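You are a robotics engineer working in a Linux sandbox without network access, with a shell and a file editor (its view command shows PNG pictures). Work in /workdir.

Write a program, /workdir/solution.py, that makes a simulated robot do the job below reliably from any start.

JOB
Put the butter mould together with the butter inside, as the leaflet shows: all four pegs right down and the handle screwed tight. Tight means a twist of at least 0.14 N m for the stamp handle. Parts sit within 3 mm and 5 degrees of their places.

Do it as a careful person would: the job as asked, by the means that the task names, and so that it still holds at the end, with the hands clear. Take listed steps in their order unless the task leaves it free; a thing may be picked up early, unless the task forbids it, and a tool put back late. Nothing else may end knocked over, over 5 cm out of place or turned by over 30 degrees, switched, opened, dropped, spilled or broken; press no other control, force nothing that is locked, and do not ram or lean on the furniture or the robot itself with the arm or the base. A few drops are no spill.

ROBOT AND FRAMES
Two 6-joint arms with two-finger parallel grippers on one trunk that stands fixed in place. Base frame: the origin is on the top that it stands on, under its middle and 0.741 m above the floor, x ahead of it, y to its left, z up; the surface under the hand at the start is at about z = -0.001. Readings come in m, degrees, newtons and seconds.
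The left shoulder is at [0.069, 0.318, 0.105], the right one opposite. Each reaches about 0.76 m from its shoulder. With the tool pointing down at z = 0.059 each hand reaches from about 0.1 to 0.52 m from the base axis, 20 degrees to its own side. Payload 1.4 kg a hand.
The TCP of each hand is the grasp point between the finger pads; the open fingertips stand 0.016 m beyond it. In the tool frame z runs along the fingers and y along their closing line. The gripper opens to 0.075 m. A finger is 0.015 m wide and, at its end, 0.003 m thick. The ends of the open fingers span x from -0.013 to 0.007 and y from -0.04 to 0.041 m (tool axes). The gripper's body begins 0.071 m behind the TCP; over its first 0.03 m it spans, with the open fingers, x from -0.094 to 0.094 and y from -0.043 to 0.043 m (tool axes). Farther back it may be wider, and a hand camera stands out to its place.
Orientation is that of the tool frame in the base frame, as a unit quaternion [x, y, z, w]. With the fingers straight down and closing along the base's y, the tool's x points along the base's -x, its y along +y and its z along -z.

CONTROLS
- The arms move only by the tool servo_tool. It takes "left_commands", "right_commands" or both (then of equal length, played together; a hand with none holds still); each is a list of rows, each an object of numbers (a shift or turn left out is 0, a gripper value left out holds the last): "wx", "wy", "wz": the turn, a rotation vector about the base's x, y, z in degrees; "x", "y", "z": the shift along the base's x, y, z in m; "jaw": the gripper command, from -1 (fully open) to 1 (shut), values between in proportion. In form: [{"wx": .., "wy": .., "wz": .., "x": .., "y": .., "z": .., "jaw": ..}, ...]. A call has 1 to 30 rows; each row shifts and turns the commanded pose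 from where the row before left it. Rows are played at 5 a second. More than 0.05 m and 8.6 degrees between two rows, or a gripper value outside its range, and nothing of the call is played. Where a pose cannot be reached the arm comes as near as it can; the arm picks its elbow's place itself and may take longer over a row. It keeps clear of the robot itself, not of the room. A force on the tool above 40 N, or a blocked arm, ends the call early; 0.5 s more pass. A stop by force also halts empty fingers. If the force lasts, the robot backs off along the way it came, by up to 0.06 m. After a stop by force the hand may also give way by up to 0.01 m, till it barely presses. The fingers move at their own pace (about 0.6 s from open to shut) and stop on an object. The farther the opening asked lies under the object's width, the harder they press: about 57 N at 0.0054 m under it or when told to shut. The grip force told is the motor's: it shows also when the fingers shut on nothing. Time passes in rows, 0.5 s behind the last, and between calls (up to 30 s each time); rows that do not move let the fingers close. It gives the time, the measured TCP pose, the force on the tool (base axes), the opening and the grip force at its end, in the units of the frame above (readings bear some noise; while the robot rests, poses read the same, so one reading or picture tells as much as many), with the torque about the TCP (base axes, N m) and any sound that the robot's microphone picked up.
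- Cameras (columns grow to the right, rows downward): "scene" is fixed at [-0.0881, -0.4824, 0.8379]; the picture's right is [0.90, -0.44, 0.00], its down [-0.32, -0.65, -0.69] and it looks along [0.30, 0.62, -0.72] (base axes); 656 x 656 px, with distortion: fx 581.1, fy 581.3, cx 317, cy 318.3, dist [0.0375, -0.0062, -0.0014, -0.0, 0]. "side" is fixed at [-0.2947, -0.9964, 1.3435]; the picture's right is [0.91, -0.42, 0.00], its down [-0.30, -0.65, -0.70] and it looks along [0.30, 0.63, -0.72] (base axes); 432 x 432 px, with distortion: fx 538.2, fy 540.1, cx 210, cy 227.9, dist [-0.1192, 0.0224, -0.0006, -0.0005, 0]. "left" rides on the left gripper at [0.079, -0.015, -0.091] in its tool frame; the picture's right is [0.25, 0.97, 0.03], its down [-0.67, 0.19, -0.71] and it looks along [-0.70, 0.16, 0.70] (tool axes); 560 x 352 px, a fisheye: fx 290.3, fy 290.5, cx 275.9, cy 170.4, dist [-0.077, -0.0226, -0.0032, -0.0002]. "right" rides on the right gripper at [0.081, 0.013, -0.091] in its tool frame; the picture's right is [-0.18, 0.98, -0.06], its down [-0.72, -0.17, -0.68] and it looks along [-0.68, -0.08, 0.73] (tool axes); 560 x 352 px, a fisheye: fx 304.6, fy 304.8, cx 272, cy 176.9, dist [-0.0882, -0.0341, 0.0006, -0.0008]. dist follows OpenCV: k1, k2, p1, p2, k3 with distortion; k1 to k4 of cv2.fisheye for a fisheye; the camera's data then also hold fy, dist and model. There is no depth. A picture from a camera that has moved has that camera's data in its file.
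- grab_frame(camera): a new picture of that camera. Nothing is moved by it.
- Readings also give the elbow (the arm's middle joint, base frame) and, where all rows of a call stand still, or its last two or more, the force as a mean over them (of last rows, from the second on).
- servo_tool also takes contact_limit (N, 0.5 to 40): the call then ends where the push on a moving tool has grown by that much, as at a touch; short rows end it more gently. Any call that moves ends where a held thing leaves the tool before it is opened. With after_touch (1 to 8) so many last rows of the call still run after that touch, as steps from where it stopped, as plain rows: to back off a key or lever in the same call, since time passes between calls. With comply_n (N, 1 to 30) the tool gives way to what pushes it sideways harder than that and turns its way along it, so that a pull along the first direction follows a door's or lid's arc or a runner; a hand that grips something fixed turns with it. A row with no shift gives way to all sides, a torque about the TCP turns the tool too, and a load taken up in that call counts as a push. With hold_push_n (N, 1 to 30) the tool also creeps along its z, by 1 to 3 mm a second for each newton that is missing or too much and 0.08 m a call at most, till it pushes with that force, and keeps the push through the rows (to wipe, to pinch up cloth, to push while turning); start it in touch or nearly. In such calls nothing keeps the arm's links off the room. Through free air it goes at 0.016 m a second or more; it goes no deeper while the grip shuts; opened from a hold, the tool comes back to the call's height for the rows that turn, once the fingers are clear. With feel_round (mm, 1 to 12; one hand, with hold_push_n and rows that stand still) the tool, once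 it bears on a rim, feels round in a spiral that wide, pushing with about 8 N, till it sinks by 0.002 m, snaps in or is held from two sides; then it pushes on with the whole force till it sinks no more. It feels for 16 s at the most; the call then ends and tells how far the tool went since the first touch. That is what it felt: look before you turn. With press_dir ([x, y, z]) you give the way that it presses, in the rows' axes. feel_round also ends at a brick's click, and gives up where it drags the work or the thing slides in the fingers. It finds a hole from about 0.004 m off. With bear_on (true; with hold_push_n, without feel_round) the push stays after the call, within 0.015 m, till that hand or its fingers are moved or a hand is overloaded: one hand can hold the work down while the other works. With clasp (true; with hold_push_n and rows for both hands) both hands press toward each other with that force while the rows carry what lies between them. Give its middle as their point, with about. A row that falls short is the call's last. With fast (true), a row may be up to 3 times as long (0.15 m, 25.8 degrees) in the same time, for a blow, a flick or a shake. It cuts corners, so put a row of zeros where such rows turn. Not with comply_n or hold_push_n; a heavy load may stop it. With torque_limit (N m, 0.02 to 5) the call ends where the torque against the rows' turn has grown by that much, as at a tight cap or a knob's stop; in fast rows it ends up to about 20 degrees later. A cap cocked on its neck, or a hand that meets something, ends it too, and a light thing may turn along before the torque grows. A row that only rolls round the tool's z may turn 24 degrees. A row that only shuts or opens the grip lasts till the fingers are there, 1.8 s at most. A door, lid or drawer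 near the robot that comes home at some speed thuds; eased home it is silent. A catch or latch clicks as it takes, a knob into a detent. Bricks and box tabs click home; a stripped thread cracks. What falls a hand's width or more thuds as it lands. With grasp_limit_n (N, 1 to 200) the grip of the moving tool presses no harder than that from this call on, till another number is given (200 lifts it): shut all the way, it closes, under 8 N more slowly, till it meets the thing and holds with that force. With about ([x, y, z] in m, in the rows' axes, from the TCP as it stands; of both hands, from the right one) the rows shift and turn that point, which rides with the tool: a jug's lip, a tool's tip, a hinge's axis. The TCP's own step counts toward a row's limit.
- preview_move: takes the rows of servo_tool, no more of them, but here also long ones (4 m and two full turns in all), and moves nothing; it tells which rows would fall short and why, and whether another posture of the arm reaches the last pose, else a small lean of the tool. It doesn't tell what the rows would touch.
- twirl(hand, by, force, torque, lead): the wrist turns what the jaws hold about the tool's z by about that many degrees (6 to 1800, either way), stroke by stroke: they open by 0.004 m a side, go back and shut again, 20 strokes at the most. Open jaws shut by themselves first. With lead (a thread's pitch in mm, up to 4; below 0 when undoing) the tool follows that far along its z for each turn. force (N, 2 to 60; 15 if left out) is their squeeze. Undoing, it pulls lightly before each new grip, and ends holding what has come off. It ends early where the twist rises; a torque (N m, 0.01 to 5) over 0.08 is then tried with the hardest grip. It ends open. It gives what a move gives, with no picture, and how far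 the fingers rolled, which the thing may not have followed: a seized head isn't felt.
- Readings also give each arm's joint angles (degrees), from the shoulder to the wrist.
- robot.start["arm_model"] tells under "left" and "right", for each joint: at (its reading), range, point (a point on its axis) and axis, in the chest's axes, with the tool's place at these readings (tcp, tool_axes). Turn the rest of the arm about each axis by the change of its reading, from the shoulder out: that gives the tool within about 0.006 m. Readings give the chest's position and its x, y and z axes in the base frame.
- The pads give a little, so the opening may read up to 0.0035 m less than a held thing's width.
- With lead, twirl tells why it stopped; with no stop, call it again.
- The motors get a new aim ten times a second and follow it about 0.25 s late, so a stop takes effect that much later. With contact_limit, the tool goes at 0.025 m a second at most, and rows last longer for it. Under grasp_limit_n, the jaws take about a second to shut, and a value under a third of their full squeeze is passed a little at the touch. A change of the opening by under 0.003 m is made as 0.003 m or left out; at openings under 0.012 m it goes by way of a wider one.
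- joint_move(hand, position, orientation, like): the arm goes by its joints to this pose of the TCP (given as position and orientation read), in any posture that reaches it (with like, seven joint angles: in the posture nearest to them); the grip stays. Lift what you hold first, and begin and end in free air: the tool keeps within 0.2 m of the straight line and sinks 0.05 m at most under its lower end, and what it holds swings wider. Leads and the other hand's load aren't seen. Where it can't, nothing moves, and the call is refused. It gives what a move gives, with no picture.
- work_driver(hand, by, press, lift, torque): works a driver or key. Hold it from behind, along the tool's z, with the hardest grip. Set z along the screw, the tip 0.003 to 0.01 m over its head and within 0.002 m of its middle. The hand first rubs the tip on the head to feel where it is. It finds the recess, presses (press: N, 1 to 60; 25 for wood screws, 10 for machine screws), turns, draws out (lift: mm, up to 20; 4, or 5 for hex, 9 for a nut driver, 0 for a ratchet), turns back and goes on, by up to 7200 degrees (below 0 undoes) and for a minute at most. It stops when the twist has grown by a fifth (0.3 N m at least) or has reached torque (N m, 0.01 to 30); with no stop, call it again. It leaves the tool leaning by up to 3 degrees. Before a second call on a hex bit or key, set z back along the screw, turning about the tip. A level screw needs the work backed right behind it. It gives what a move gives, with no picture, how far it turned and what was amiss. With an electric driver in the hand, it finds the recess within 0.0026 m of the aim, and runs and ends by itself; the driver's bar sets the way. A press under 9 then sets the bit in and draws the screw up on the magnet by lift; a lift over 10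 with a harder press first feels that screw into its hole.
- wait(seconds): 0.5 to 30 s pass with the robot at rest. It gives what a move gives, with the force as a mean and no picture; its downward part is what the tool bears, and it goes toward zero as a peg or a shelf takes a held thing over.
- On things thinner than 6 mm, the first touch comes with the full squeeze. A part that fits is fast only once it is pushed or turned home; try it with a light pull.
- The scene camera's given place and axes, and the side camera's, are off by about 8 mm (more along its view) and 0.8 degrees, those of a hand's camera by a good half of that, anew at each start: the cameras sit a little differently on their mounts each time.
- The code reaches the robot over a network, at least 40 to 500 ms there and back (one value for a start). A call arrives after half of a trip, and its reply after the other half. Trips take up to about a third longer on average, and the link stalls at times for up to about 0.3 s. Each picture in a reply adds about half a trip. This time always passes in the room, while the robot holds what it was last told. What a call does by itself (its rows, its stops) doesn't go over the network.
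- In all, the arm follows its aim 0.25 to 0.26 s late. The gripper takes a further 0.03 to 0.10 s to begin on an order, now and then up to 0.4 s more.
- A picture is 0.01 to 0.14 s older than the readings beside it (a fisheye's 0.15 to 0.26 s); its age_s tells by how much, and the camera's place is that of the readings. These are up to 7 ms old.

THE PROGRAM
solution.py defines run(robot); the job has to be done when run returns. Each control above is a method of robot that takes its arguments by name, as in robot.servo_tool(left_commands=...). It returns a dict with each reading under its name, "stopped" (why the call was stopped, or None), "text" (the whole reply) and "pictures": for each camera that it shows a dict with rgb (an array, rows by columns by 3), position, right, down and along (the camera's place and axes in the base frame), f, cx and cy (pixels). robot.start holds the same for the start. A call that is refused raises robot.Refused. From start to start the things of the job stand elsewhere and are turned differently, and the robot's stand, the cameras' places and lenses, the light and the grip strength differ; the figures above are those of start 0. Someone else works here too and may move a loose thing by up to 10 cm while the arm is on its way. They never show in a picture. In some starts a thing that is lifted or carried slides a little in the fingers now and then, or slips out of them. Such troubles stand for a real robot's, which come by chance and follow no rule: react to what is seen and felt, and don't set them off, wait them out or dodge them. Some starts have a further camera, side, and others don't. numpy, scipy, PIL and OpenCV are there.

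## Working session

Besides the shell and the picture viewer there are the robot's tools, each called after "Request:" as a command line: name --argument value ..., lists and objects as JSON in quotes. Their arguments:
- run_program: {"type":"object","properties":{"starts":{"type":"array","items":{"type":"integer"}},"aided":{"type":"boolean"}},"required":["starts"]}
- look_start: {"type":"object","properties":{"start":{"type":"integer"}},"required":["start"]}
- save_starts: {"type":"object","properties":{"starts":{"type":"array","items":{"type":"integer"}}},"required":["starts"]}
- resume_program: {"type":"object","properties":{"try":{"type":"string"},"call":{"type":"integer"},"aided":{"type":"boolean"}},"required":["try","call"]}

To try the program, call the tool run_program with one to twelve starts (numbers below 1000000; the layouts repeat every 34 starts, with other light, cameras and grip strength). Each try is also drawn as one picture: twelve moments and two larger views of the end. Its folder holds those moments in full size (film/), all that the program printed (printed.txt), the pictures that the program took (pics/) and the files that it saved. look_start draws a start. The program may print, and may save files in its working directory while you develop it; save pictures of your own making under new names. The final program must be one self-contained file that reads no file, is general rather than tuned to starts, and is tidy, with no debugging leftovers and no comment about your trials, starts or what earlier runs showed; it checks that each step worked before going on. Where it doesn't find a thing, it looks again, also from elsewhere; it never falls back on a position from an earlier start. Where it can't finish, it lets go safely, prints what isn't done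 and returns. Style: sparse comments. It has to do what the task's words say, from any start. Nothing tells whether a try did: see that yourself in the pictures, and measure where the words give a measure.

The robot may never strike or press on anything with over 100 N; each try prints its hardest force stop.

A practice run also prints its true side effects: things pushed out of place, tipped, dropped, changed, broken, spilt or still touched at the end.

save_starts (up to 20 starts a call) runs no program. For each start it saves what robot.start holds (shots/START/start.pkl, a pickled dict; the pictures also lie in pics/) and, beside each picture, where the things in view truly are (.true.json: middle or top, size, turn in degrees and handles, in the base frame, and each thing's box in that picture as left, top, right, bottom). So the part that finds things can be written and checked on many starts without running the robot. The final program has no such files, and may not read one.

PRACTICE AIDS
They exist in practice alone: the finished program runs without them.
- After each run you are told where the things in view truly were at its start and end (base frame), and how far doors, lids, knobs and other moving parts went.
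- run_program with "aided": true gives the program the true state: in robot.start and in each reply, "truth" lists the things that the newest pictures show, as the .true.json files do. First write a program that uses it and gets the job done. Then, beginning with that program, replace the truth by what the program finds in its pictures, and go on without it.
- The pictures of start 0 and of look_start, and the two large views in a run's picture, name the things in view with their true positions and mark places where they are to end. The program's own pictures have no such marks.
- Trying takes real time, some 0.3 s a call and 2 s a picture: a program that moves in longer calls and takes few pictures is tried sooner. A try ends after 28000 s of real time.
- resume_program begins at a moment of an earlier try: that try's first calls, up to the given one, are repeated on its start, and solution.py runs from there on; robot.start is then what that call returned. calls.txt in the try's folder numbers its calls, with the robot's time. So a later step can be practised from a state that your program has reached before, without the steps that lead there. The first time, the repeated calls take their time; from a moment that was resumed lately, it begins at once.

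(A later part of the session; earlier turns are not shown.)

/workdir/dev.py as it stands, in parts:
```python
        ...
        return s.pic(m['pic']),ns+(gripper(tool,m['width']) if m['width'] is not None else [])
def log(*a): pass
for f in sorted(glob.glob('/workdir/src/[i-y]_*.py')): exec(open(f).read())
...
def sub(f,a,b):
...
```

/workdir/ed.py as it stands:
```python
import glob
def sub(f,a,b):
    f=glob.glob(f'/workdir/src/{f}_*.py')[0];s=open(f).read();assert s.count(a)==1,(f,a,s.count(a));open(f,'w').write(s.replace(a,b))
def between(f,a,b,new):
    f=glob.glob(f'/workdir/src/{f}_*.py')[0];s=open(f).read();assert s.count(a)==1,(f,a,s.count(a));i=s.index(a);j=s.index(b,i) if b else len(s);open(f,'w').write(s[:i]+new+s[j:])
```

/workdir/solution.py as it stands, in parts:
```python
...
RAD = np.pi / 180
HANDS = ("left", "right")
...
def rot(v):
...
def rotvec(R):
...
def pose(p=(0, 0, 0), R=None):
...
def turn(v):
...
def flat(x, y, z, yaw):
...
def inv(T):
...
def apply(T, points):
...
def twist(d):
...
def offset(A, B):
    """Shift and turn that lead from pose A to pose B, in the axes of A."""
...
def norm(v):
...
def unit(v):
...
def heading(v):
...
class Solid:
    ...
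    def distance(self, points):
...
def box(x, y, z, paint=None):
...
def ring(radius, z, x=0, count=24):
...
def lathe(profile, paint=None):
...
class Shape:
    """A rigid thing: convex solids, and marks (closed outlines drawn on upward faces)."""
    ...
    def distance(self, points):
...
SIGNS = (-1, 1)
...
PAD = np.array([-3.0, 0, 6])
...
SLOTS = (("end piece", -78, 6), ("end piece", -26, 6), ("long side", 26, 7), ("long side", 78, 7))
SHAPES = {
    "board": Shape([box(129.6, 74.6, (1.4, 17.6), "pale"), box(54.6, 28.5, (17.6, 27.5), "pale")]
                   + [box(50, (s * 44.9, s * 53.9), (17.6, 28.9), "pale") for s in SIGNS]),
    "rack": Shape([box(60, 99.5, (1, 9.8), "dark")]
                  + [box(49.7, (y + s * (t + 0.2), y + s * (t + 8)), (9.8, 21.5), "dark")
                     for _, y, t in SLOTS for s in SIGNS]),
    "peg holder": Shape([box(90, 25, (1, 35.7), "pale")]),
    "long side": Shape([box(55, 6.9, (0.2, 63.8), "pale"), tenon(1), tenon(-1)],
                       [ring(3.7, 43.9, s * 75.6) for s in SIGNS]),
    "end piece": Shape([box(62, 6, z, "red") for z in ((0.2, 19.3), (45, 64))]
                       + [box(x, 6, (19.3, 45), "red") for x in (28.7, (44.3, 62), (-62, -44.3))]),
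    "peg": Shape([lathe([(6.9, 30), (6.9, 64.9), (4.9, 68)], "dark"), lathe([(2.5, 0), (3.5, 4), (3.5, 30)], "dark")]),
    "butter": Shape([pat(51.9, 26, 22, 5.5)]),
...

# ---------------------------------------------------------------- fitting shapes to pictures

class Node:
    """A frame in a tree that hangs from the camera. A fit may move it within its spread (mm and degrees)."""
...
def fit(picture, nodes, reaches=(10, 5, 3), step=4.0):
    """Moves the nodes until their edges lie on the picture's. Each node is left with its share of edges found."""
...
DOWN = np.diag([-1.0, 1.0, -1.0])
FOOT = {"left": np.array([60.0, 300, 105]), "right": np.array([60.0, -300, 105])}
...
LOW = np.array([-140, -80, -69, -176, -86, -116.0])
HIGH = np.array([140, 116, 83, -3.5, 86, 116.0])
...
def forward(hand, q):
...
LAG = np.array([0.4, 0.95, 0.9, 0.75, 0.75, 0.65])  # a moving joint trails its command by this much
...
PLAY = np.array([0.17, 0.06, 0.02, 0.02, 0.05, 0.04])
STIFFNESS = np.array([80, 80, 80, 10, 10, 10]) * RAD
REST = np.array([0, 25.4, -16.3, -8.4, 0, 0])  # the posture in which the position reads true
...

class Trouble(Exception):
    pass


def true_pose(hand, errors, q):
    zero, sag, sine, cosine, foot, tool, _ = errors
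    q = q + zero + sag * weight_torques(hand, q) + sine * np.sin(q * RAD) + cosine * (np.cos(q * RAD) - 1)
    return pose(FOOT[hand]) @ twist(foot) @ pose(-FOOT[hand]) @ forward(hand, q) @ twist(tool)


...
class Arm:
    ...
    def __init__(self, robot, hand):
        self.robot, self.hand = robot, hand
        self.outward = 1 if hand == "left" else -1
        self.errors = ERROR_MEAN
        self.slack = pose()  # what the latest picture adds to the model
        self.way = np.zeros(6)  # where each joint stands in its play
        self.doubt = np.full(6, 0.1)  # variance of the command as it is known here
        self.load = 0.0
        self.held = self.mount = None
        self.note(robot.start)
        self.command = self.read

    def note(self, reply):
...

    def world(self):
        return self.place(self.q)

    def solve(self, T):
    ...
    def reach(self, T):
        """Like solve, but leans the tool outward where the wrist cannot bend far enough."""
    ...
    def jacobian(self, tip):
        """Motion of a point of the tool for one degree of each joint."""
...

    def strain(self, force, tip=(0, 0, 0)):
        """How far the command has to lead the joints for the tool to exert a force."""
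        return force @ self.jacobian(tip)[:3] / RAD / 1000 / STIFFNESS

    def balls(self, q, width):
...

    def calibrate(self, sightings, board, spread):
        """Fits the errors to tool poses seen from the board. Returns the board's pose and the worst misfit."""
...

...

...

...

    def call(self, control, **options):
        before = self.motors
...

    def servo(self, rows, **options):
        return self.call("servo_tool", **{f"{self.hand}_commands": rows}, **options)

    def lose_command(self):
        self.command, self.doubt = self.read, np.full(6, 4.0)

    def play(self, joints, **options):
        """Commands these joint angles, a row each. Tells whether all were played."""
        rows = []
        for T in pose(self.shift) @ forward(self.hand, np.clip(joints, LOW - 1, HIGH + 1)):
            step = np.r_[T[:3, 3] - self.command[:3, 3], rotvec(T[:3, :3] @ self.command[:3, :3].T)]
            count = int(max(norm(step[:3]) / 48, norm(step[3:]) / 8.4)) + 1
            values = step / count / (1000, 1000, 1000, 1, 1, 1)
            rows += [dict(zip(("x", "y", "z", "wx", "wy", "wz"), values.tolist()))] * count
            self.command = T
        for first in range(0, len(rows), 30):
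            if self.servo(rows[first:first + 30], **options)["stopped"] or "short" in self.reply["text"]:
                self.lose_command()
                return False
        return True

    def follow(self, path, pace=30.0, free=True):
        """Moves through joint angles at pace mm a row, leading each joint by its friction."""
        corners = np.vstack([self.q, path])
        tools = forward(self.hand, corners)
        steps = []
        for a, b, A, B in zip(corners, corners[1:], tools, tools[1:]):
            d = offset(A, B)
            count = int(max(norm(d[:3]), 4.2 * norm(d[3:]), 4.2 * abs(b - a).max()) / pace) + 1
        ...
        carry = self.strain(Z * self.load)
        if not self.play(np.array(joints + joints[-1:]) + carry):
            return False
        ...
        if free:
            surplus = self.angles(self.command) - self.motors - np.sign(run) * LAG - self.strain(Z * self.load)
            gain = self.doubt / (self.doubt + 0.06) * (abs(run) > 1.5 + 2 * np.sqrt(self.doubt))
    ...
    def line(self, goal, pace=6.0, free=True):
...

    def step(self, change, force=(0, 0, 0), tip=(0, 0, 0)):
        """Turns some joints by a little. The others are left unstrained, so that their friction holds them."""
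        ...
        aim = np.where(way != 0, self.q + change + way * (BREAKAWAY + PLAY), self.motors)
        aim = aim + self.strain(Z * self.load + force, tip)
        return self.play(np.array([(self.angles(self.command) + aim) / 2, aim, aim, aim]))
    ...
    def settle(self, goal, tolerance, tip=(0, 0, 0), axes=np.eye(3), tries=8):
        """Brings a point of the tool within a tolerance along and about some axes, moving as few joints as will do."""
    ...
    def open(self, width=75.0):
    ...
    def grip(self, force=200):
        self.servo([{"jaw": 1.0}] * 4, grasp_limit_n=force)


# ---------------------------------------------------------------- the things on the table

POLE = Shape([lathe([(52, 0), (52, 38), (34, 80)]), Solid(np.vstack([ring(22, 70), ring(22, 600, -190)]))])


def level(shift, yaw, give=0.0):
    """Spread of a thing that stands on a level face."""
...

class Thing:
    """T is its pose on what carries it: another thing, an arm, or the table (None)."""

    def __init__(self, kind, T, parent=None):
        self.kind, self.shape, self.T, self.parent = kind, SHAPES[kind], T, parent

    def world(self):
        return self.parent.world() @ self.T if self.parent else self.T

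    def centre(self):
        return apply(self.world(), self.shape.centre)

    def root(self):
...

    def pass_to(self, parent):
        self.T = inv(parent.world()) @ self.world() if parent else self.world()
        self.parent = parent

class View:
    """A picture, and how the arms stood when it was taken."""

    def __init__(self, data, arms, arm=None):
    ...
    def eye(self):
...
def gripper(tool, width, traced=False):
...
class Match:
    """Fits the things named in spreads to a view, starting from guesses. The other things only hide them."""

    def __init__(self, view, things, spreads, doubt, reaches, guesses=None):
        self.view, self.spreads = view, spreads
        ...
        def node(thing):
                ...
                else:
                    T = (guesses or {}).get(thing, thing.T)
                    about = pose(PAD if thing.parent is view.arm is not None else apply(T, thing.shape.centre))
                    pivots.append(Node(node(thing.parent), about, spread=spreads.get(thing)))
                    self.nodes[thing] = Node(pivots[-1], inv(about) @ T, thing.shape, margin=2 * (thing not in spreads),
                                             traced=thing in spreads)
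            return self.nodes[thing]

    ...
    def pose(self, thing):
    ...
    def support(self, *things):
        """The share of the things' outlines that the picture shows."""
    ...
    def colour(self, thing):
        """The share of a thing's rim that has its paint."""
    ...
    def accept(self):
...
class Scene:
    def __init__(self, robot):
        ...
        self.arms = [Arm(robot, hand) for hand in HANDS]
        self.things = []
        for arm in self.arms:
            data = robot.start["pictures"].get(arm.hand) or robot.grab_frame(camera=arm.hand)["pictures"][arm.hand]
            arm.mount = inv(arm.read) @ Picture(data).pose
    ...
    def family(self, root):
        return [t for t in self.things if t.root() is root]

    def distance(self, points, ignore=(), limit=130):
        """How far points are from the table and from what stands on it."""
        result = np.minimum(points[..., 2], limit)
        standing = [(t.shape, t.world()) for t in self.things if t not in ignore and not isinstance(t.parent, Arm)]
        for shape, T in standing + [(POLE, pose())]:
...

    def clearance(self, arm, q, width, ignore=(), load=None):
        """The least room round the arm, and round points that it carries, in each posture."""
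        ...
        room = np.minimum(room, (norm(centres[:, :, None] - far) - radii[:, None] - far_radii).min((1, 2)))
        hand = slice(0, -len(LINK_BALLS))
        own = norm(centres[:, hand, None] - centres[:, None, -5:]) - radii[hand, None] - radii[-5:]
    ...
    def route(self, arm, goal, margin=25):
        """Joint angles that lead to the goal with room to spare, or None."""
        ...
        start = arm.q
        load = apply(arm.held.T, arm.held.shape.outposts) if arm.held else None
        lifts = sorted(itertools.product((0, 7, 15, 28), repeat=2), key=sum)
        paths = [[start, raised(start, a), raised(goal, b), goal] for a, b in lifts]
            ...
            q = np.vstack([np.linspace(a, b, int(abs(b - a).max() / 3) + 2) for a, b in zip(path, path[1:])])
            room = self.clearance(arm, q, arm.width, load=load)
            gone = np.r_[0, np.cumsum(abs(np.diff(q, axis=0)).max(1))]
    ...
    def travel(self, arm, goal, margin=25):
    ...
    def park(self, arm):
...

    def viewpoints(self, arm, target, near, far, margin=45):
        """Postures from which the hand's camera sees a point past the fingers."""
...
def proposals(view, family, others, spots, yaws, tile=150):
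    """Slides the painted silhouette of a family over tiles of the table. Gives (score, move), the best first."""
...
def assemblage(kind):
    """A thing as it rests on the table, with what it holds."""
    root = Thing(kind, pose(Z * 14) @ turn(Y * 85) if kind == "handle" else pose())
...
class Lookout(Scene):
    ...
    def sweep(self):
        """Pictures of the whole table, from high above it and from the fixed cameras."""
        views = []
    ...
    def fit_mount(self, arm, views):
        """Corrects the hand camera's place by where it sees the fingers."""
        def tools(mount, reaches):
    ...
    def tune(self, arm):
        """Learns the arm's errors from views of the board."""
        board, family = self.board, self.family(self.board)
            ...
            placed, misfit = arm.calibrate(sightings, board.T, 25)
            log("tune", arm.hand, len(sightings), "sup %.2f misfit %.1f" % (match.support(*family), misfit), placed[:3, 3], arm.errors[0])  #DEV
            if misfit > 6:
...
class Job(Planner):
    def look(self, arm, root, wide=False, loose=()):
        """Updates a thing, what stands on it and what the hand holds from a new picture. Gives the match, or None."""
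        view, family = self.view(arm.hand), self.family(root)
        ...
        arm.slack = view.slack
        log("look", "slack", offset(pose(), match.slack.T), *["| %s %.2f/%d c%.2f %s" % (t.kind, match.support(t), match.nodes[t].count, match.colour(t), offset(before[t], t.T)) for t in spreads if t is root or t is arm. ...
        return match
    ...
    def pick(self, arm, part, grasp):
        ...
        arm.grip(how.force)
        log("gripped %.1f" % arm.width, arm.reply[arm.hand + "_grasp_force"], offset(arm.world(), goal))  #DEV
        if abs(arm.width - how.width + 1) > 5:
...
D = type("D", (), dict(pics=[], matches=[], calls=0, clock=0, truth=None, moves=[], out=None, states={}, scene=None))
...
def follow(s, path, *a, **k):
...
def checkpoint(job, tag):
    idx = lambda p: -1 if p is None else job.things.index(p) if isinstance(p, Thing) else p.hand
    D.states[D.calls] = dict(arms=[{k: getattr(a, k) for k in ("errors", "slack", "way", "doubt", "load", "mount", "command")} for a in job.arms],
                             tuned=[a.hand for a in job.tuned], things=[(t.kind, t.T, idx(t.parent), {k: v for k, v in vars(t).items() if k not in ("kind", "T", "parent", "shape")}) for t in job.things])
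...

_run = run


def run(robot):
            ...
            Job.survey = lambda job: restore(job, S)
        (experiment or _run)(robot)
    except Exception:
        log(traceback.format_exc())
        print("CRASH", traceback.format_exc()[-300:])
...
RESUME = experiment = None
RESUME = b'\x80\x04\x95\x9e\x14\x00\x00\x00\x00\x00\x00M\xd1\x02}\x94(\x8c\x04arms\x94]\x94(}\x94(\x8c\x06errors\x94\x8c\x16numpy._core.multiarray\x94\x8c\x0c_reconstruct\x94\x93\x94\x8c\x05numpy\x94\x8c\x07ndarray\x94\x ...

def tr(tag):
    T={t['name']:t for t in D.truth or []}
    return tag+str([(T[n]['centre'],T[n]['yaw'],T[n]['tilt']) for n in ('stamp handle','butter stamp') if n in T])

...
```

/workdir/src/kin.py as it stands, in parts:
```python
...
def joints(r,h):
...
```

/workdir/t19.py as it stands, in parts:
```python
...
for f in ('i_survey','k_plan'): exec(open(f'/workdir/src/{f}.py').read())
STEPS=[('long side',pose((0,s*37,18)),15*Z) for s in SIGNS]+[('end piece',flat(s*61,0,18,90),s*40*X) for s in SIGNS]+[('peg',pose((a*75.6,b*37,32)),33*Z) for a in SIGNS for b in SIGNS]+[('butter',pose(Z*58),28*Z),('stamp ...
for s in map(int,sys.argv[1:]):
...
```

```bash
cd /workdir && cat > edit1.py <<'E'
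from ed import *
sub('b','''Shape([box(129.6, 74.6, (1.4, 17.6), "pale"), box(54.6, 28.5, (17.6, 27.5), "pale")]
                   + [box(50, (s * 44.9, s * 53.9), (17.6, 28.9), "pale") for s in SIGNS])''','''Shape([box(129.6, 74.6, (4.8, 20), "pale"), box(54.7, 28.4, (20, 30), "pale")]
                   + [box(50, (s * 45, s * 53.8), (20, 31.5), "pale") for s in SIGNS])''')
sub('b','lathe([(2.5, 0), (3.5, 4), (3.5, 30)], "dark")','lathe([(1.9, 0), (3.3, 5), (3.3, 30)], "dark")')
sub('b','ring(3.7, 43.9','ring(3.5, 43.9')
sub('e','''class Trouble(Exception):
    pass
''','''class Trouble(Exception):
    pass


class Lost(Trouble):
    def __init__(self, thing):
        super().__init__(f"the {thing.kind} is not where it was")
        self.thing = thing
''')
sub('e','STIFFNESS =','MOST_LEAD = np.array([1, 1, 1, 5, 5, 2])\nSTIFFNESS =')
sub('e','        self.load = 0.0\n','        self.load = self.grip_width = 0.0\n')
between('e','    def call(self','    def follow(','''    def servo(self, rows, **options):
        before = self.motors
        self.note(self.robot.servo_tool(**{f"{self.hand}_commands": rows}, **options))
        self.way = (self.way + (self.motors - before) / 0.17).clip(-1, 1)
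        done = not self.reply["stopped"] and "short" not in self.reply["text"]
        if not done:
            self.command, self.doubt = self.read, np.full(6, 4.0)
        if self.held and self.width < self.grip_width / 2:
            raise Lost(self.let_go())
        return done

    def play(self, joints, **options):
        """Commands these joint angles, a row each. Tells whether all were played."""
        rows, poses = [], [self.command]
        for T in pose(self.shift) @ forward(self.hand, np.clip(joints, LOW - 1, HIGH + 1)):
            step = np.r_[T[:3, 3] - poses[-1][:3, 3], rotvec(T[:3, :3] @ poses[-1][:3, :3].T)]
            count = int(max(norm(step[:3]) / 48, norm(step[3:]) / 8.4)) + 1
            step /= count
            for rest in range(count - 1, -1, -1):
                rows.append(dict(zip(("x", "y", "z", "wx", "wy", "wz"), np.r_[step[:3] / 1000, step[3:]].tolist())))
                poses.append(pose(T[:3, 3] - rest * step[:3], rot(-rest * step[3:]) @ T[:3, :3]))
        for first in range(0, len(rows), 30):
            self.command = poses[min(first + 30, len(rows))]
            if not self.servo(rows[first:first + 30], **options):
                return False
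        return True

''')
sub('e','def follow(self, path, pace=30.0, free=True):','def follow(self, path, pace=30.0, free=True, urge=0.0, **options):')
sub('e','''        if not self.play(np.array(joints + joints[-1:]) + carry):''','''        if not self.play(np.array(joints + joints[-1:]) + carry + urge, **options):''')
sub('e','- np.sign(run) * LAG - self.strain(Z * self.load)','- np.sign(run) * LAG - carry')
sub('e','''    def step(self, change, force=(0, 0, 0), tip=(0, 0, 0)):''','''    def push(self, goal, pace, patience):
        """Works toward a pose in touch with things. Joints that fall behind are led farther."""
        start, urge = self.world(), np.zeros(6)
        d, way = offset(start, goal), unit((goal - start)[:3, 3])
        for share in np.linspace(0, 1, int(norm(d[:3]) / pace) + 2)[1:]:
            aim = start @ twist(d * share)
            q = self.solve(aim)
            for _ in range(patience):
                if not self.follow([q], 3, False, urge):
                    return False
                urge = (urge + 0.8 * (q - self.q) * (abs(q - self.q) > 0.3)).clip(-MOST_LEAD, MOST_LEAD)
                log("  push", self.miss(aim, PAD), urge, self.reply[self.hand + "_force"])  #DEV
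                if (aim - self.world())[:3, 3] @ way < 2.2:
                    break
            else:
                return False
        return True

    def dip(self, tip, depth):
        """The turn of the shoulder that lowers a point of the tool. One joint alone moves it smoothly."""
        return np.eye(6)[1] * depth / -self.jacobian(tip)[2, 1]

    def step(self, change):''')
sub('e','aim = aim + self.strain(Z * self.load + force, tip)','aim = aim + self.strain(Z * self.load)')
sub('e','''    def strain(self, force, tip=(0, 0, 0)):''','''    def strain(self, force):''')
sub('e','self.jacobian(tip)[:3] / RAD','self.jacobian(PAD)[:3] / RAD')
sub('e','''grasp_limit_n=force)
''','''grasp_limit_n=force)
        self.grip_width = self.width

    def let_go(self):
        part, self.held, self.load = self.held, None, 0.0
        part.rest(None, part.world())
        return part
''')
between('g','class Thing:','    def world(self):','''class Thing:
    """T is its pose on what carries it: another thing, an arm, or the table (None)."""

    def __init__(self, kind, T, parent=None, spread=None):
        self.kind, self.shape = kind, SHAPES[kind]
        self.rest(parent, T, spread)

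    def rest(self, parent, T, spread=None):
        """From now on the thing is expected within a spread of this pose."""
        self.parent, self.T, self.expected, self.spread = parent, T, T, spread

''')
between('g','''
    def pass_to(''','''

class View''','')
sub('g','''spread=spreads.get(thing)))
''','''spread=spreads.get(thing)))
                    if thing.parent and thing not in guesses:
                        pivots[-1].prior = thing.expected @ inv(T) @ about
''')
sub('g','T = (guesses or {}).get(thing, thing.T)','T = guesses[thing] if thing in guesses else thing.T')
sub('g','reaches, guesses=None):','reaches, guesses=()):')
between('g','    def viewpoints(',None,'''    def viewpoints(self, arm, target, near, count):
        """Postures from which the hand's camera sees a point past the fingers, the close and steep ones first."""
        q = self.random.uniform((-120, -40, -62, -90, -45, -110), (120, 70, 50, -6, 45, 110), (40000, 6))
        tools = forward(arm.hand, q + arm.errors[0])
        rays = target - (tools @ arm.mount)[:, :3, 3]
        ahead = (unit(rays) * (tools[:, :3, :3] @ unit(np.array([-0.55, 0, 1])))).sum(1)
        merit = -norm(rays) - 400 * unit(rays)[:, 2]
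        good = (ahead > 0.975) & (norm(rays) > near) & (unit(rays)[:, 2] < -0.45) & (tools[:, 2, 3] > 140)
        q = q[good][np.argsort(-merit[good])][:3 * count]
        return q[self.clearance(arm, q, 75, load=arm.cargo()) > 55][:count] if len(q) else q
''')
sub('g','        self.things = []\n','        self.things = []\n        self.random = np.random.default_rng(0)\n')
sub('g','''        load = apply(arm.held.T, arm.held.shape.outposts) if arm.held else None
''','')
sub('g','arm.width, load=load)','arm.width, load=arm.cargo())')
sub('e','''    def calibrate(''','''    def cargo(self):
        return apply(self.held.T, self.held.shape.outposts) if self.held else None

    def calibrate(''')
E
python3 edit1.py
cat > src/i_survey.py <<'E'


# ---------------------------------------------------------------- looking round

TABLE = np.array([(x, y) for x in range(50, 810, 150) for y in range(-750, 760, 150)])
HAUNTS = np.array([(x, y, 15) for x in range(60, 620, 180) for y in range(-630, 640, 180)])
YAWS = {"leaflet": range(0, 360, 12), "board": range(0, 180, 10), "rack": range(0, 360, 10), "jar": [0],
        "peg holder": range(0, 180, 10), "handle": range(0, 360, 20), "peg": range(0, 360, 15)}
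FIXED, RAW, TUNED = (5, 0.5), (8, 3), (1.5, 0.4)  # how far off a camera's pose may be
WIDE, NARROW = (18, 10, 5, 3), (8, 4, 3)
IN_HAND = np.array([1.2, 0.4, 0.8, 0.7, 2, 0.7])

# The poses in which a part rests on a level face.
RESTS = {
    "long side": [pose(), pose(Z * 7) @ turn(X * 90) @ pose(-Z * 32)],
    "end piece": [pose(), pose(Z * 6) @ turn(X * 90) @ pose(-Z * 32)],
    "peg": [pose(Z * 7) @ turn(Y * 90) @ pose(-Z * 34)],
    "butter": [pose()],
    "stamp": [pose()],
    "handle": [pose(Z * 16.2) @ turn(Y * 85) @ pose(-Z * 25), pose()],
}


def assemblage(kind):
    """A thing as it rests on the table, with what it holds."""
    root = Thing(kind, pose())
    if kind == "rack":
        return [root] + [Thing(plate, pose((0, y, 10)), root, (4, 0.6, 0.3, 2, 0.3, 0.7)) for plate, y, _ in SLOTS]
    if kind == "peg holder":
        return [root] + [Thing("peg", pose((x, 0, 6)), root, (0.7, 0.7, 0.3, 1.2, 1.2, 0)) for x in (-69, -23, 23, 69)]
    return [root]


def around(point):
    return point[:2] + np.array(list(itertools.product((-65, 65), repeat=2)))


def leeway(root, shift, yaw):
    """A loose part may lie askew on something; the trays stand level."""
    return level(shift, yaw, min(shift, 3) * (root.kind in RESTS))


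class Lookout(Scene):
    def __init__(self, robot):
        super().__init__(robot)
        self.tuned = []
        self.board = None

    def doubt(self, view):
        return FIXED if not view.arm else TUNED if view.arm in self.tuned else RAW

    def make_way(self, arm):
        self.park(self.arms[arm is self.arms[0]])

    def sweep(self):
        """Pictures of the whole table, from high above it and from the fixed cameras."""
        views = []
        for arm in self.arms:
            arm.follow([[arm.q[0], -25, 0, -6, 0, arm.q[5]]])
        for arm in self.arms:
            self.make_way(arm)
            for swing, width in ((-65, 75), (-25, 8), (15, 75), (55, 30)):
                arm.open(width)
                self.travel(arm, np.array([swing * arm.outward, -10, -15, -6, 30 * arm.outward, -90 * arm.outward]))
                views.append(self.view(arm.hand))
            arm.open()
            self.park(arm)
        return views + [self.view(camera) for camera in self.robot.start["pictures"] if camera not in HANDS]

    def fit_mount(self, arm, views):
        """Corrects the hand camera's place by where it sees the fingers."""
        def tools(mount, reaches):
            for view in views:
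                nodes = gripper(Node(None, inv(mount), spread=(4, 0.2)), view.width, traced=True)
                fit(view.picture, nodes, reaches)
                yield nodes[2].support + nodes[3].support, nodes[0]

        best = max(tools(arm.mount, (30, 20, 10, 5, 3)), key=lambda item: item[0])[1].T
        shifts = [offset(best, tool.T) for _, tool in tools(inv(best), (5, 3, 3))]
        arm.mount = inv(best @ twist(np.median(shifts, 0)))

    def glimpse(self, point, near=260):
        """A new view of a point, in a list that is empty if no hand can get one."""
        for arm in sorted(self.tuned or self.arms, key=lambda a: (not a.held, norm(FOOT[a.hand] - point))):
            self.make_way(arm)
            if not arm.held and arm.width < 70:
                arm.open()
            for q in sorted(self.viewpoints(arm, point, near, 12), key=lambda q: abs(norm(q - arm.q) - 40)):
                if self.route(arm, q, 40) is not None:
                    self.travel(arm, q, 40)
                    return [self.view(arm.hand)]
        return []

    def find(self, views, family, spots, least, yaws=None, heights=(0,)):
        """Moves the family to where the views show it best. Tells whether they do."""
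        root, others = family[0], [t for t in self.things if t not in family]
        before, leads = root.T, []
        for view, rest, height in itertools.product(views, RESTS.get(root.kind, [before]), heights):
            root.T = pose(Z * height) @ rest
            found = proposals(view, family, others, spots, yaws or YAWS.get(root.kind, range(0, 180, 12)))
            leads += [(score, move @ root.T, view) for score, move in found[:3]]
        root.T, best = before, None
        spreads = {**dict.fromkeys(family), root: leeway(root, 15, 8)}
        for score, T, view in sorted(leads, key=lambda lead: -lead[0])[:12]:
            match = Match(view, others + family, spreads, self.doubt(view), (14, 8, 5, 3), {root: T})
            if score + match.support(*family) > least:
                least, best = score + match.support(*family), match
        if best:
            best.accept()
        log("find", root.kind, bool(best), "%.2f" % least, root.centre(), best and best.view.arm and best.view.arm.hand, error(root))  #DEV
        return best is not None

    def hunt(self, family, points, **options):
        """Looks closely at one point after the other until two views in a row show the family."""
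        root = family[0]
        near = 200 + root.shape.radius
        for point in points:
            if self.find(self.glimpse(point, near + 60), family, around(point), 1.25, **options):
                if self.find(self.glimpse(root.centre(), near), family, [root.centre()[:2]], 1.35, **options):
                    return True
        return False

    def seek(self, root):
        """Finds a thing again that was moved or has fallen."""
        last = root.centre() * (1, 1, 0) + Z * 20
        points = [last] * 3 + sorted(HAUNTS, key=lambda point: norm(point - last))
        options = dict(heights=(0, 20)) if root.kind in RESTS else dict(yaws=range(-40, 41, 8))
        if not self.hunt(self.family(root), points, **options):
            raise Trouble(f"the {root.kind} is not to be found")

    def discover(self, views, kind, needed=True):
        family = assemblage(kind)
        root = family[0]
        found = self.find(views, family, TABLE, 1.15)
        found = found and self.find(self.glimpse(root.centre(), 200 + root.shape.radius), family, [root.centre()[:2]], 1.35)
        if found or needed and self.hunt(family, sorted(HAUNTS, key=norm) * 2):
            self.things += family
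        elif needed:
            raise Trouble(f"the {kind} is not to be found")
        return root

    def tune(self, arm):
        """Learns the arm's errors from views of the board."""
        board, known = self.board, self.board.T
        self.make_way(arm)
        postures = self.viewpoints(arm, board.centre(), 260, 100)
        sightings, used = [], []
        for _ in range(min(24, len(postures))):
            apart = norm((postures[:, None] - (used or [np.median(postures, 0)])) / (1, 1, 1, 1, 1, 2.5)).min(1)
            used.append(postures[apart.argmax() if used else apart.argmin()])
            path = self.route(arm, used[-1], 50)
            if path is None or not arm.follow(path):
                continue
            view = self.view(arm.hand)
            match = Match(view, self.things, {board: None}, (12, 4), (40, 25, 12, 6, 3, 3)[min(len(sightings), 2):])
            if match.support(board) < 0.65:
                before = board.centre()
                if not self.find([view], [board], around(before), 1.35, range(-40, 41, 8)):
                    continue
                if norm(board.centre() - before) > 15:
                    sightings = []
                match = Match(view, self.things, {board: None}, (12, 4), (6, 3))
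            scatter = match.slack.scatter + np.diag([0.4] * 3 + [0.15] * 3) ** 2
            sightings.append((view.read, view.way, inv(board.T) @ match.tool(), np.linalg.inv(np.linalg.cholesky(scatter))))
            placed, misfit = arm.calibrate(sightings, board.T, 25)
            log("tune", arm.hand, len(sightings), "sup %.2f misfit %.1f" % (match.support(board), misfit), placed[:3, 3], arm.errors[0])  #DEV
            if misfit > 6:
                sightings = sightings[-1:]
                placed, _ = arm.calibrate(sightings, board.T, 25)
            board.T = placed
            if len(sightings) == 8:
                if self.tuned and norm(offset(known, placed)) < 14:
                    board.T, _ = arm.calibrate(sightings, known, 0.5)
                self.tuned.append(arm)
                return

    def survey(self):
        views = self.sweep()
        for arm in self.arms:
            self.fit_mount(arm, [view for view in views if view.arm is arm])
        for kind in ("leaflet", "jar"):
            family = assemblage(kind)
            self.things += family * self.find(views, family, TABLE, 1.25)
        self.board = self.discover(views, "board")
        for arm in sorted(self.arms, key=lambda a: norm(FOOT[a.hand] - self.board.centre())):
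            self.tune(arm)
        if not self.tuned:
            raise Trouble("no hand sees the board well enough")
        for thing in self.things[:-1]:
            self.find(views, [thing], [thing.centre()[:2]], 1.25)
        for kind in ("rack", "peg holder", "tile", "butter", "stamp", "handle"):
            self.discover(views, kind, kind != "tile")

    def look(self, arm, root, wide=False, loose=()):
        """Updates a thing, what stands on it and what the hand holds from a new picture."""
        view, family, held = self.view(arm.hand), self.family(root), arm.held
        spreads = {t: t.spread for t in family + [held] if t}
        if root:
            spreads[root] = leeway(root, 6, 3) if wide else leeway(root, 1.5, 0.6)
        spreads.update(loose)
        match = Match(view, self.things, spreads, TUNED, WIDE if wide else NARROW)
        log("look", "%.2f" % match.support(*family), "slack", offset(pose(), match.slack.T), *["| %s %.2f/%d c%.2f %s" % (t.kind, match.support(t), match.nodes[t].count, match.colour(t), offset(t.T, match.pose(t))) for t in spreads if t is root or t is held or t in loose])  #DEV
        if root and match.support(*family) < 0.5:
            raise Lost(root)
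        match.accept()
        arm.slack = view.slack
        if held and match.support(held) < 0.6:
            self.follow_slide(view, held, match.support(held))
        return match

    def follow_slide(self, view, part, support):
        """Looks for the held part at other places in the fingers."""
        slides = [pose(PAD + (x, 0, z), rot(Y * tilt)) @ pose(-PAD) @ part.T
                  for x, z, tilt in itertools.product((0, -5, 5), (0, 6), (0, -12, 12))]
        best = max((Match(view, self.things, {part: IN_HAND * (3, 1, 4, 1, 3, 1)}, None, (12, 6, 3), {part: T})
                    for T in slides), key=lambda match: match.support(part))
        log("slide? %.2f -> %.2f" % (support, best.support(part)), offset(part.T, best.pose(part)))  #DEV
        if best.support(part) > max(support + 0.2, 0.55):
            part.rest(part.parent, best.pose(part), 1.5 * IN_HAND)
E
cat > src/k_plan.py <<'E'


# ---------------------------------------------------------------- choosing a hand and a grasp

class Handling:
    """How a kind of part is taken. Grasps are tool poses in the part's frame; turns leave the part as it is."""

    def __init__(self, width, points, tilts, step, weight, draw, best_tilt=0, force=200, symmetry=None):
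        self.width, self.weight, self.draw, self.force = width, weight, draw, force
        self.turns = np.array([turn(Z * a) for a in range(0, 360, symmetry or step)])
        options = list(itertools.product(range(0, 360, step), enumerate(points), tilts))
        self.grasps = np.array([turn(Z * a) @ pose(point, rot(Y * tilt) @ DOWN) @ pose(-PAD) for a, (_, point), tilt in options])
        self.costs = np.array([0.5 * rank + ((tilt - best_tilt) / 20) ** 2 for _, (rank, _), tilt in options])


HANDLING = {
    "long side": Handling(14, [(-18, 0, 44), (5, 0, 44), (30, 0, 44)], range(-60, 41, 10), 180, 0.8, 16),
    "end piece": Handling(12, [(-8, 0, 47), (-16, 0, 50), (4, 0, 48)], range(-60, 31, 10), 180, 0.55, 16),
    "peg": Handling(14, [(0, 0, 60)], range(-60, 41, 10), 30, 0.05, 34, -8),
    "butter": Handling(52, [(0, 0, 35)], range(-50, 31, 10), 180, 2.2, 10, force=5),
    "stamp": Handling(12, [(0, 0, 26.5)], range(-50, 31, 10), 30, 0.6, 10, symmetry=180),
    "handle": Handling(34, [(0, 0, 36)], range(-70, 71, 5), 30, 0.2, 10),
}

# For each kind: how far out it meets the rim, how well it is aimed, how it may lie once seated, and how it has to.
FITS = {
    "long side": (11.5, (0.9, 0.5, 1.2, 1.5, 1, 0.4), (3, 0.7, 0.1, 0.3, 0.1, 0.6), (6, 2.5, 2, 3, 2, 2.5)),
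    "end piece": (34, (1.5, 0.8, 0.5, 0.6, 1.5, 0.7), (3, 0.8, 0.1, 0.1, 0.3, 1.5), (2.5, 2.5, 2, 2, 3, 3)),
    "peg": (30, (0.5, 0.5, 1, 1.2, 1.2, 10), (0.5, 0.5, 0.2, 1, 1, 0), (2.5, 2.5, 2, 5, 5, 180)),
    "butter": (54, (0.8, 0.8, 1.5, 2, 2, 0.8), (1.5, 1.5, 0.2, 0.2, 0.2, 1.5), (4, 4.5, 3.5, 5, 4, 5)),
    "stamp": (10, (0.5, 0.6, 1.2, 1.5, 1.2, 0.5), (1.5, 1.5, 0.2, 0.3, 0.3, 2), (3.5, 3.5, 2.5, 4, 3, 4.5)),
    "handle": (5.5, (0.5, 0.5, 1, 1.5, 1.5, 10), (0.5, 0.5, 0.5, 1, 1, 0), (2.5, 2.5, 3, 6, 6, 180)),
    "table": (0, (4, 4, 2, 2, 2, 6), None, None),
}


class Seat:
    """A place for a kind of part on a base, or on the table. The part comes from the side that way points to."""

    def __init__(self, kind, base, T, way=Z, part=None):
        self.kind, self.base, self.T, self.way, self.part = kind, base, T, way, part
        self.rim, self.aim, self.spread, self.allowed = FITS[kind if base else "table"]
        self.root = base and base.root()
        self.fall = 40 if base and kind == "butter" else 0  # the fingers do not fit in beside the butter

    def frame(self):
        return self.base.world() if self.base else pose()

    def tool(self, shift, lean=0 * Z):
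        return self.frame() @ pose(self.T[:3, 3] + shift, rot(lean) @ self.T[:3, :3]) @ inv(self.part.T)

    def miss(self):
        T = inv(self.frame()) @ self.part.world()
        return np.r_[T[:3, 3] - self.T[:3, 3], rotvec(T[:3, :3] @ self.T[:3, :3].T)]

    def out(self):
        return self.miss()[:3] @ self.way

    def entered(self):
        aside = self.miss() - np.r_[self.way * self.out(), 0, 0, 0]
        return -8 < self.out() < self.rim - 3 and norm(aside[:3]) < 7 and norm(aside[3:5]) < 12


class Planner(Lookout):
    def strains(self, arm, part, tools, shifts, opening):
        """The cost of each tool pose, moved through these shifts; infinite where it cannot be done."""
        cost = np.zeros(len(tools))
        postures = [arm.solve(pose(shift) @ tools) for shift in shifts]
        for q in postures:
            spare = np.minimum(q - LOW, HIGH - q) / (6, 6, 6, 3, 10, 6)
            cost += np.where(spare.min(1) > 0.15, ((2 - spare).clip(0) ** 2).sum(1) / 2 + (q[:, 4] / 45) ** 2, np.inf)
        for q in postures:
            able = np.isfinite(cost)
            if able.any():
                room = self.clearance(arm, q[able], opening, [part], alone=True)
                cost[able] += np.where(room > 0, (1 - room / 6).clip(0) ** 2 * 4, np.inf)
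        return cost / len(shifts)

    def grasps(self, arm, part, at):
        """The different grasps by which an arm can take a part from a pose, and their costs."""
        how = HANDLING[part.kind]
        tools = at @ how.grasps
        usable = (abs(tools[:, 2, 1]) < 0.26) & (tools[:, 2, 2] < -0.3)
        cost = np.full(len(tools), np.inf)
        if usable.any():
            cost[usable] = self.strains(arm, part, tools[usable], [0 * Z, how.draw * Z], how.width + 8)
        alike = (cost + how.costs).reshape(len(how.turns), -1)
        best = (alike.argmin(0) * alike.shape[1] + np.arange(alike.shape[1]))[np.isfinite(alike.min(0))]
        return how.grasps[best], alike.ravel()[best]

    def carry(self, arm, part, grasps, costs, seat):
        """The cheapest way for one arm to bring a part to a seat: cost, grasp, the part's turn."""
        how, frame = HANDLING[part.kind], seat.frame()
        if not len(grasps):
            return np.inf, None, None
        tools = (frame @ seat.T @ how.turns[:, None] @ grasps).reshape(-1, 4, 4)
        shifts = np.outer((seat.fall, seat.rim + 4), frame[:3, :3] @ seat.way)
        cost = self.strains(arm, part, tools, shifts, how.width + 6).reshape(len(how.turns), -1) + costs
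        turned, grasp = np.unravel_index(cost.argmin(), cost.shape)
        return cost.min() + norm(FOOT[arm.hand] - tools[0, :3, 3]) / 300, grasps[grasp], how.turns[turned]

    def direct(self, part, at, seat):
        """The cheapest way for either arm to bring a part from a pose to a seat: cost, grasp, arm."""
        options = [(*self.carry(arm, part, *self.grasps(arm, part, at), seat)[:2], arm) for arm in self.tuned]
        return min(options, key=lambda option: option[0])

    def free_spots(self, part, count=8):
        spots = np.mgrid[140:500:30, -330:331:30, 0:1].reshape(3, -1).T.astype(float)
        room = self.distance(spots + Z * 10, [part], table=False) - part.shape.radius
        room = np.min([room] + [norm((spots - foot)[:, :2]) - 150 for foot in FOOT.values()], 0)
        merit = np.where(room > 8, np.minimum(room, 60) - norm(spots - (300, 0, 0)) / 8, -np.inf)
        for _ in range(count):
            if np.isfinite(merit.max()):
                yield spots[merit.argmax()]
                merit[norm(spots - spots[merit.argmax()]) < 85] = -np.inf

    def stopover(self, part, holds, seat):
        """The best place on the table for changing the grasp, given each arm's grasps: cost, grasp, arm, place."""
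        best = np.inf, None, None, None
        turns = HANDLING[part.kind].turns
        for spot, rest in itertools.product(self.free_spots(part), RESTS[part.kind]):
            for yaw in range(0, 360 // len(turns) if rest[2, 2] > 0.9 else 360, 30):
                place = Seat(part.kind, None, flat(*spot, yaw) @ rest, part=part)
                cost, grasp, arm = min(((*self.carry(arm, part, *hold, place)[:2], arm) for arm, hold in holds.items()),
                                       key=lambda option: option[0])
                if cost < best[0]:
                    cost += min(1.5 * self.direct(part, place.T, seat)[0], 60 + norm(spot - (300, 0, 0)) / 10)
                if cost < best[0]:
                    best = cost, grasp, arm, place
        return best
E
cat > src/m_job.py <<'E'


# ---------------------------------------------------------------- the job

TRIES = 1.5 * np.array([(0, 0), (1, 0), (-1, 0), (0, 1), (0, -1), (2, 0), (-2, 0)])  # aims along and across the view
PITCH = 1.75
TIGHT = 0.27  # N m beyond the running torque


class Job(Planner):
    def pick(self, arm, part, grasp):
        how = HANDLING[part.kind]

        def tool(up=0.0):
            return pose(Z * up) @ part.world() @ grasp

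        def stays(wide, limit):
            before = part.centre()
            match = self.look(arm, part.root(), wide)
            log("part %.2f/%d c%.2f" % (match.support(part), match.nodes[part].count, match.colour(part)), error(part))  #DEV
            if match.support(part) < 0.3:
                part.rest(None, part.world())
                raise Lost(part)
            return norm(part.centre() - before) < limit

        self.make_way(arm)
        above = apply(part.world(), part.shape.points)[:, 2].max() + 28 - tool()[2, 3]
        self.travel(arm, arm.reach(tool(above + 20)))
        if not stays(True, 15):
            return False
        arm.line(tool(above))
        if not stays(False, 6):
            return False
        q = arm.solve(tool())[None]
        opening = max([min(how.width + extra, 75) for extra in (26, 18, 12, 8)],
                      key=lambda w: min(self.clearance(arm, q, w, [part])[0], (w - how.width) / 2))
        arm.open(opening)
        arm.line(tool())
        goal = tool()
        arm.settle(goal, (1.2, 0.7, 1.2, 1, 1.5, 1), PAD, goal[:3, :3], 5)
        arm.grip(how.force)
        log("gripped %.1f" % arm.width, arm.reply[arm.hand + "_grasp_force"], offset(arm.world(), goal))  #DEV
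        if abs(arm.width - how.width + 1) > 4 or norm(offset(arm.world(), goal)) > 9:
            arm.open(max(opening, arm.width + 8))
            self.withdraw(arm)
            raise Lost(part.root())
        part.rest(arm, twist(offset(arm.world(), goal) * (1, 0, 1, 0, 1, 0)) @ inv(grasp), IN_HAND)
        arm.held, arm.load = part, how.weight
        return True

    @staticmethod
    def withdraw(arm):
        arm.line(pose(Z * 42) @ arm.world(), 5)
        arm.open()

    def fetch(self, seat):
        """Takes up a part for a seat, by a grasp that brings it there or to a stopover."""
        parts = [seat.part] if seat.part else [t for t in self.things if t.kind == seat.kind and t.root() is not self.board]
        cost, grasp, arm, part = min(((*self.direct(p, p.world(), seat), p) for p in parts), key=lambda option: option[0])
        place = seat
        if cost > 12 and not (seat.part and seat.entered()):
            holds = {a: self.grasps(a, part, part.world()) for a in self.tuned}
            other = self.stopover(part, holds, seat)
            if other[0] < 1.5 * cost - 6:
                cost, grasp, arm, place = other
        if not np.isfinite(cost):
            raise Trouble(f"no hand can take the {seat.kind}")
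        log("PLAN", part.kind, arm.hand, "tilt %.0f cost %.1f" % (np.arcsin(-(inv(grasp))[0, 2]) / RAD, cost), "direct" if place is seat else place.T[:3, 3])  #DEV
        if self.pick(arm, part, grasp):
            seat.part = part
            if not seat.entered():
                arm.line(pose(Z * (HANDLING[part.kind].draw + 15)) @ arm.world(), 4, False)
        return place

    def enter(self, arm, seat):
        """Brings the held part a little way into its seat."""
        part, way = seat.part, seat.way
        afloat = 0.7 * (1 - way[2]) * Z
        hover = seat.tool(way * (seat.rim + 7))
        top = max([apply(t.world(), t.shape.points)[:, 2].max() for t in self.family(seat.root)], default=0)
        self.travel(arm, arm.reach(pose(Z * max(top + 20 - apply(hover, arm.cargo())[:, 2].min(), 20)) @ hover))
        self.look(arm, seat.root, True)
        if norm(offset(hover, seat.tool(way * (seat.rim + 7)))[:3]) > 5:
            return False
        arm.line(seat.tool(way * (seat.rim + 7) + 4 * afloat))
        if not seat.base:
            return True
        self.look(arm, seat.root)
        sight = (part.world() - arm.world() @ arm.mount)[:3, 3] @ seat.frame()[:3, :3]
        across = unit(np.cross(way, sight))
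        for bias in TRIES @ (np.cross(across, way), across) + afloat:
            for last in (False, True):
                tip, start = part.T[:3, 3], seat.tool(way * (seat.rim + 3) + bias)
                if part.kind in ("peg", "handle"):
                    start = arm.place(arm.solve(seat.tool(way * (seat.rim - 0.5) + bias)) + arm.dip(tip, -3.5))
                arm.settle(start, np.multiply(seat.aim, 1 if last else 2), tip, seat.frame()[:3, :3], 8 if last else 3)
                log("settled", seat.miss(), error(part, seat))  #DEV
                if not last:
                    self.look(arm, seat.root)
            if part.kind in ("peg", "handle"):
                arm.step(arm.dip(tip, 9))
            else:
                arm.push(seat.tool(way * (seat.rim - 6) + bias), 12, 1 if way[2] else 4)
            self.look(arm, seat.root)
            log("pecked", seat.miss(), arm.reply[arm.hand + "_force"], error(part, seat))  #DEV
            if seat.entered():
                return True
            arm.line(seat.tool(way * (seat.rim + 5) + afloat), 3, False)
        return False

    def put(self, arm, seat):
        """Takes the held part to its seat and lets go."""
        part, way = seat.part, seat.way
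        opening = HANDLING[part.kind].width + 9
        if not (seat.base and seat.entered()) and not self.enter(arm, seat):
            return
        if seat.fall:
            heights = np.arange(22, seat.fall + 6, 2)
            room = self.clearance(arm, arm.solve(np.array([seat.tool(Z * h) for h in heights])), opening)
            goal = seat.tool(Z * heights[np.minimum(room, 2.5).argmax()])
            arm.line(goal, 3, False)
            arm.settle(goal, seat.aim, apply(part.T, part.shape.centre), seat.frame()[:3, :3], 5)
        elif way[2]:
            outward = X * np.sign(seat.T[0, 3]) * (part.kind == "peg")
            for pull in (0, 1.5, 3):
                arm.push(seat.tool(outward * pull - Z * 2.5), 9, 1)
                log("pushed", seat.miss())  #DEV
                if seat.out() < 2 or not seat.base:
                    break
                arm.line(seat.tool(outward * (pull + 1.5) + Z * (seat.out() + 2)), 3, False)
        else:
            arm.push(seat.tool(0.5 * Z - 3.5 * way, 0.8 * np.cross(Z, way)), 8, 4)
            log("pushed", seat.miss())  #DEV
        arm.step(np.zeros(6))
        miss = seat.miss()
        arm.let_go()
        part.rest(seat.base, seat.T, seat.spread)
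        part.T = pose(miss[:3] * (1, 1, not seat.fall and miss[2] > 2)) @ seat.T
        arm.open(opening)
        self.withdraw(arm)
        if seat.base:
            self.inspect(arm, seat)

    def inspect(self, arm, seat):
        """Notes whether the part is seen to sit right. If not, it gets a second and a third look from elsewhere."""
        part = seat.part
        for again in (False, True, True):
            if again:
                arm = next((view.arm for view in self.glimpse(part.centre(), 200)), arm)
            match = self.look(arm, self.board, True, {part: np.maximum(seat.spread, (1.5, 1.5, 1.5, 1.5, 1.5, 0))})
            seen = match.support(part) > 0.4
            seat.filled = seen and (abs(seat.miss()) < seat.allowed).all()
            log("RESULT", part.kind, seat.filled, "%.2f" % match.support(part), seat.miss(), error(part, seat))  #DEV
            if seat.filled:
                return
        if not seen:
            part.rest(None, part.world())
            raise Lost(part)

    def fill(self, seat):
        place = seat
        for _ in range(16):
            try:
                arm = next((a for a in self.arms if a.held), None)
                checkpoint(self, "held" if arm else seat.kind)  #DEV
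                if not arm:
                    place = self.fetch(seat)
                    continue
                part, hold = arm.held, (inv(arm.held.T)[None], np.zeros(1))
                if not np.isfinite(self.carry(arm, part, *hold, place)[0]):
                    place = self.stopover(part, {arm: hold}, seat)[3]
                    if not place:
                        raise Trouble(f"the {part.kind} cannot be put anywhere")
                part.rest(arm, part.T @ inv(self.carry(arm, part, *hold, place)[2]), part.spread)
                self.put(arm, place)
                if seat.filled:
                    return
            except Lost as lost:
                log("LOST", lost.thing.kind)  #DEV
                self.seek(lost.thing)
        raise Trouble(f"the {seat.kind} does not go into its place")

    def screw(self, handle):
        """Turns the handle down in strokes until it is tight, then sets the stamp straight."""
        stamp, board = handle.parent, self.board

        def arc(arm, angles, lead=0.0):
            height, ahead = (stamp.T @ handle.T)[2, 3] + 39, heading(board.centre() - FOOT[arm.hand])
            return np.array([pose(apply(board.T, Z * (height + lead * (a - angles[0]) / 360)), rot(Z * (ahead + a)) @ DOWN)
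                             for a in angles])

        def sweep(arm):
            angles = np.arange(102, -103, -6)
            able = np.isfinite(self.strains(arm, handle, arc(arm, angles), [0 * Z, -10 * Z], 48))
            runs = [[a for a, _ in run] for good, run in itertools.groupby(zip(angles, able), lambda item: item[1]) if good]
            return max(runs, key=len, default=[])

        def take(angle, force):
            if self.look(arm, board, True).support(handle) < 0.4:
                raise Trouble("the handle is off its stud")
            arm.settle(arc(arm, [angle])[0], (1, 1, 1.5, 1.5, 1.5, 5), tries=4)
            arm.grip(force)
            if abs(arm.width - 32.5) > 4:
                raise Trouble("the handle is not between the fingers")

        def torque():
            return arm.reply[f"{arm.hand}_torque"][2]

        arm = max(self.tuned, key=lambda a: len(sweep(a)) - norm(FOOT[a.hand] - board.centre()) / 40)
        angles = sweep(arm)
        if len(angles) < 6:
            raise Trouble("no hand can turn the handle")
        middle, running = len(angles) // 2, [0.07]
        handle.spread = (0.5, 0.5, 5, 1, 1, 0)
        self.make_way(arm)
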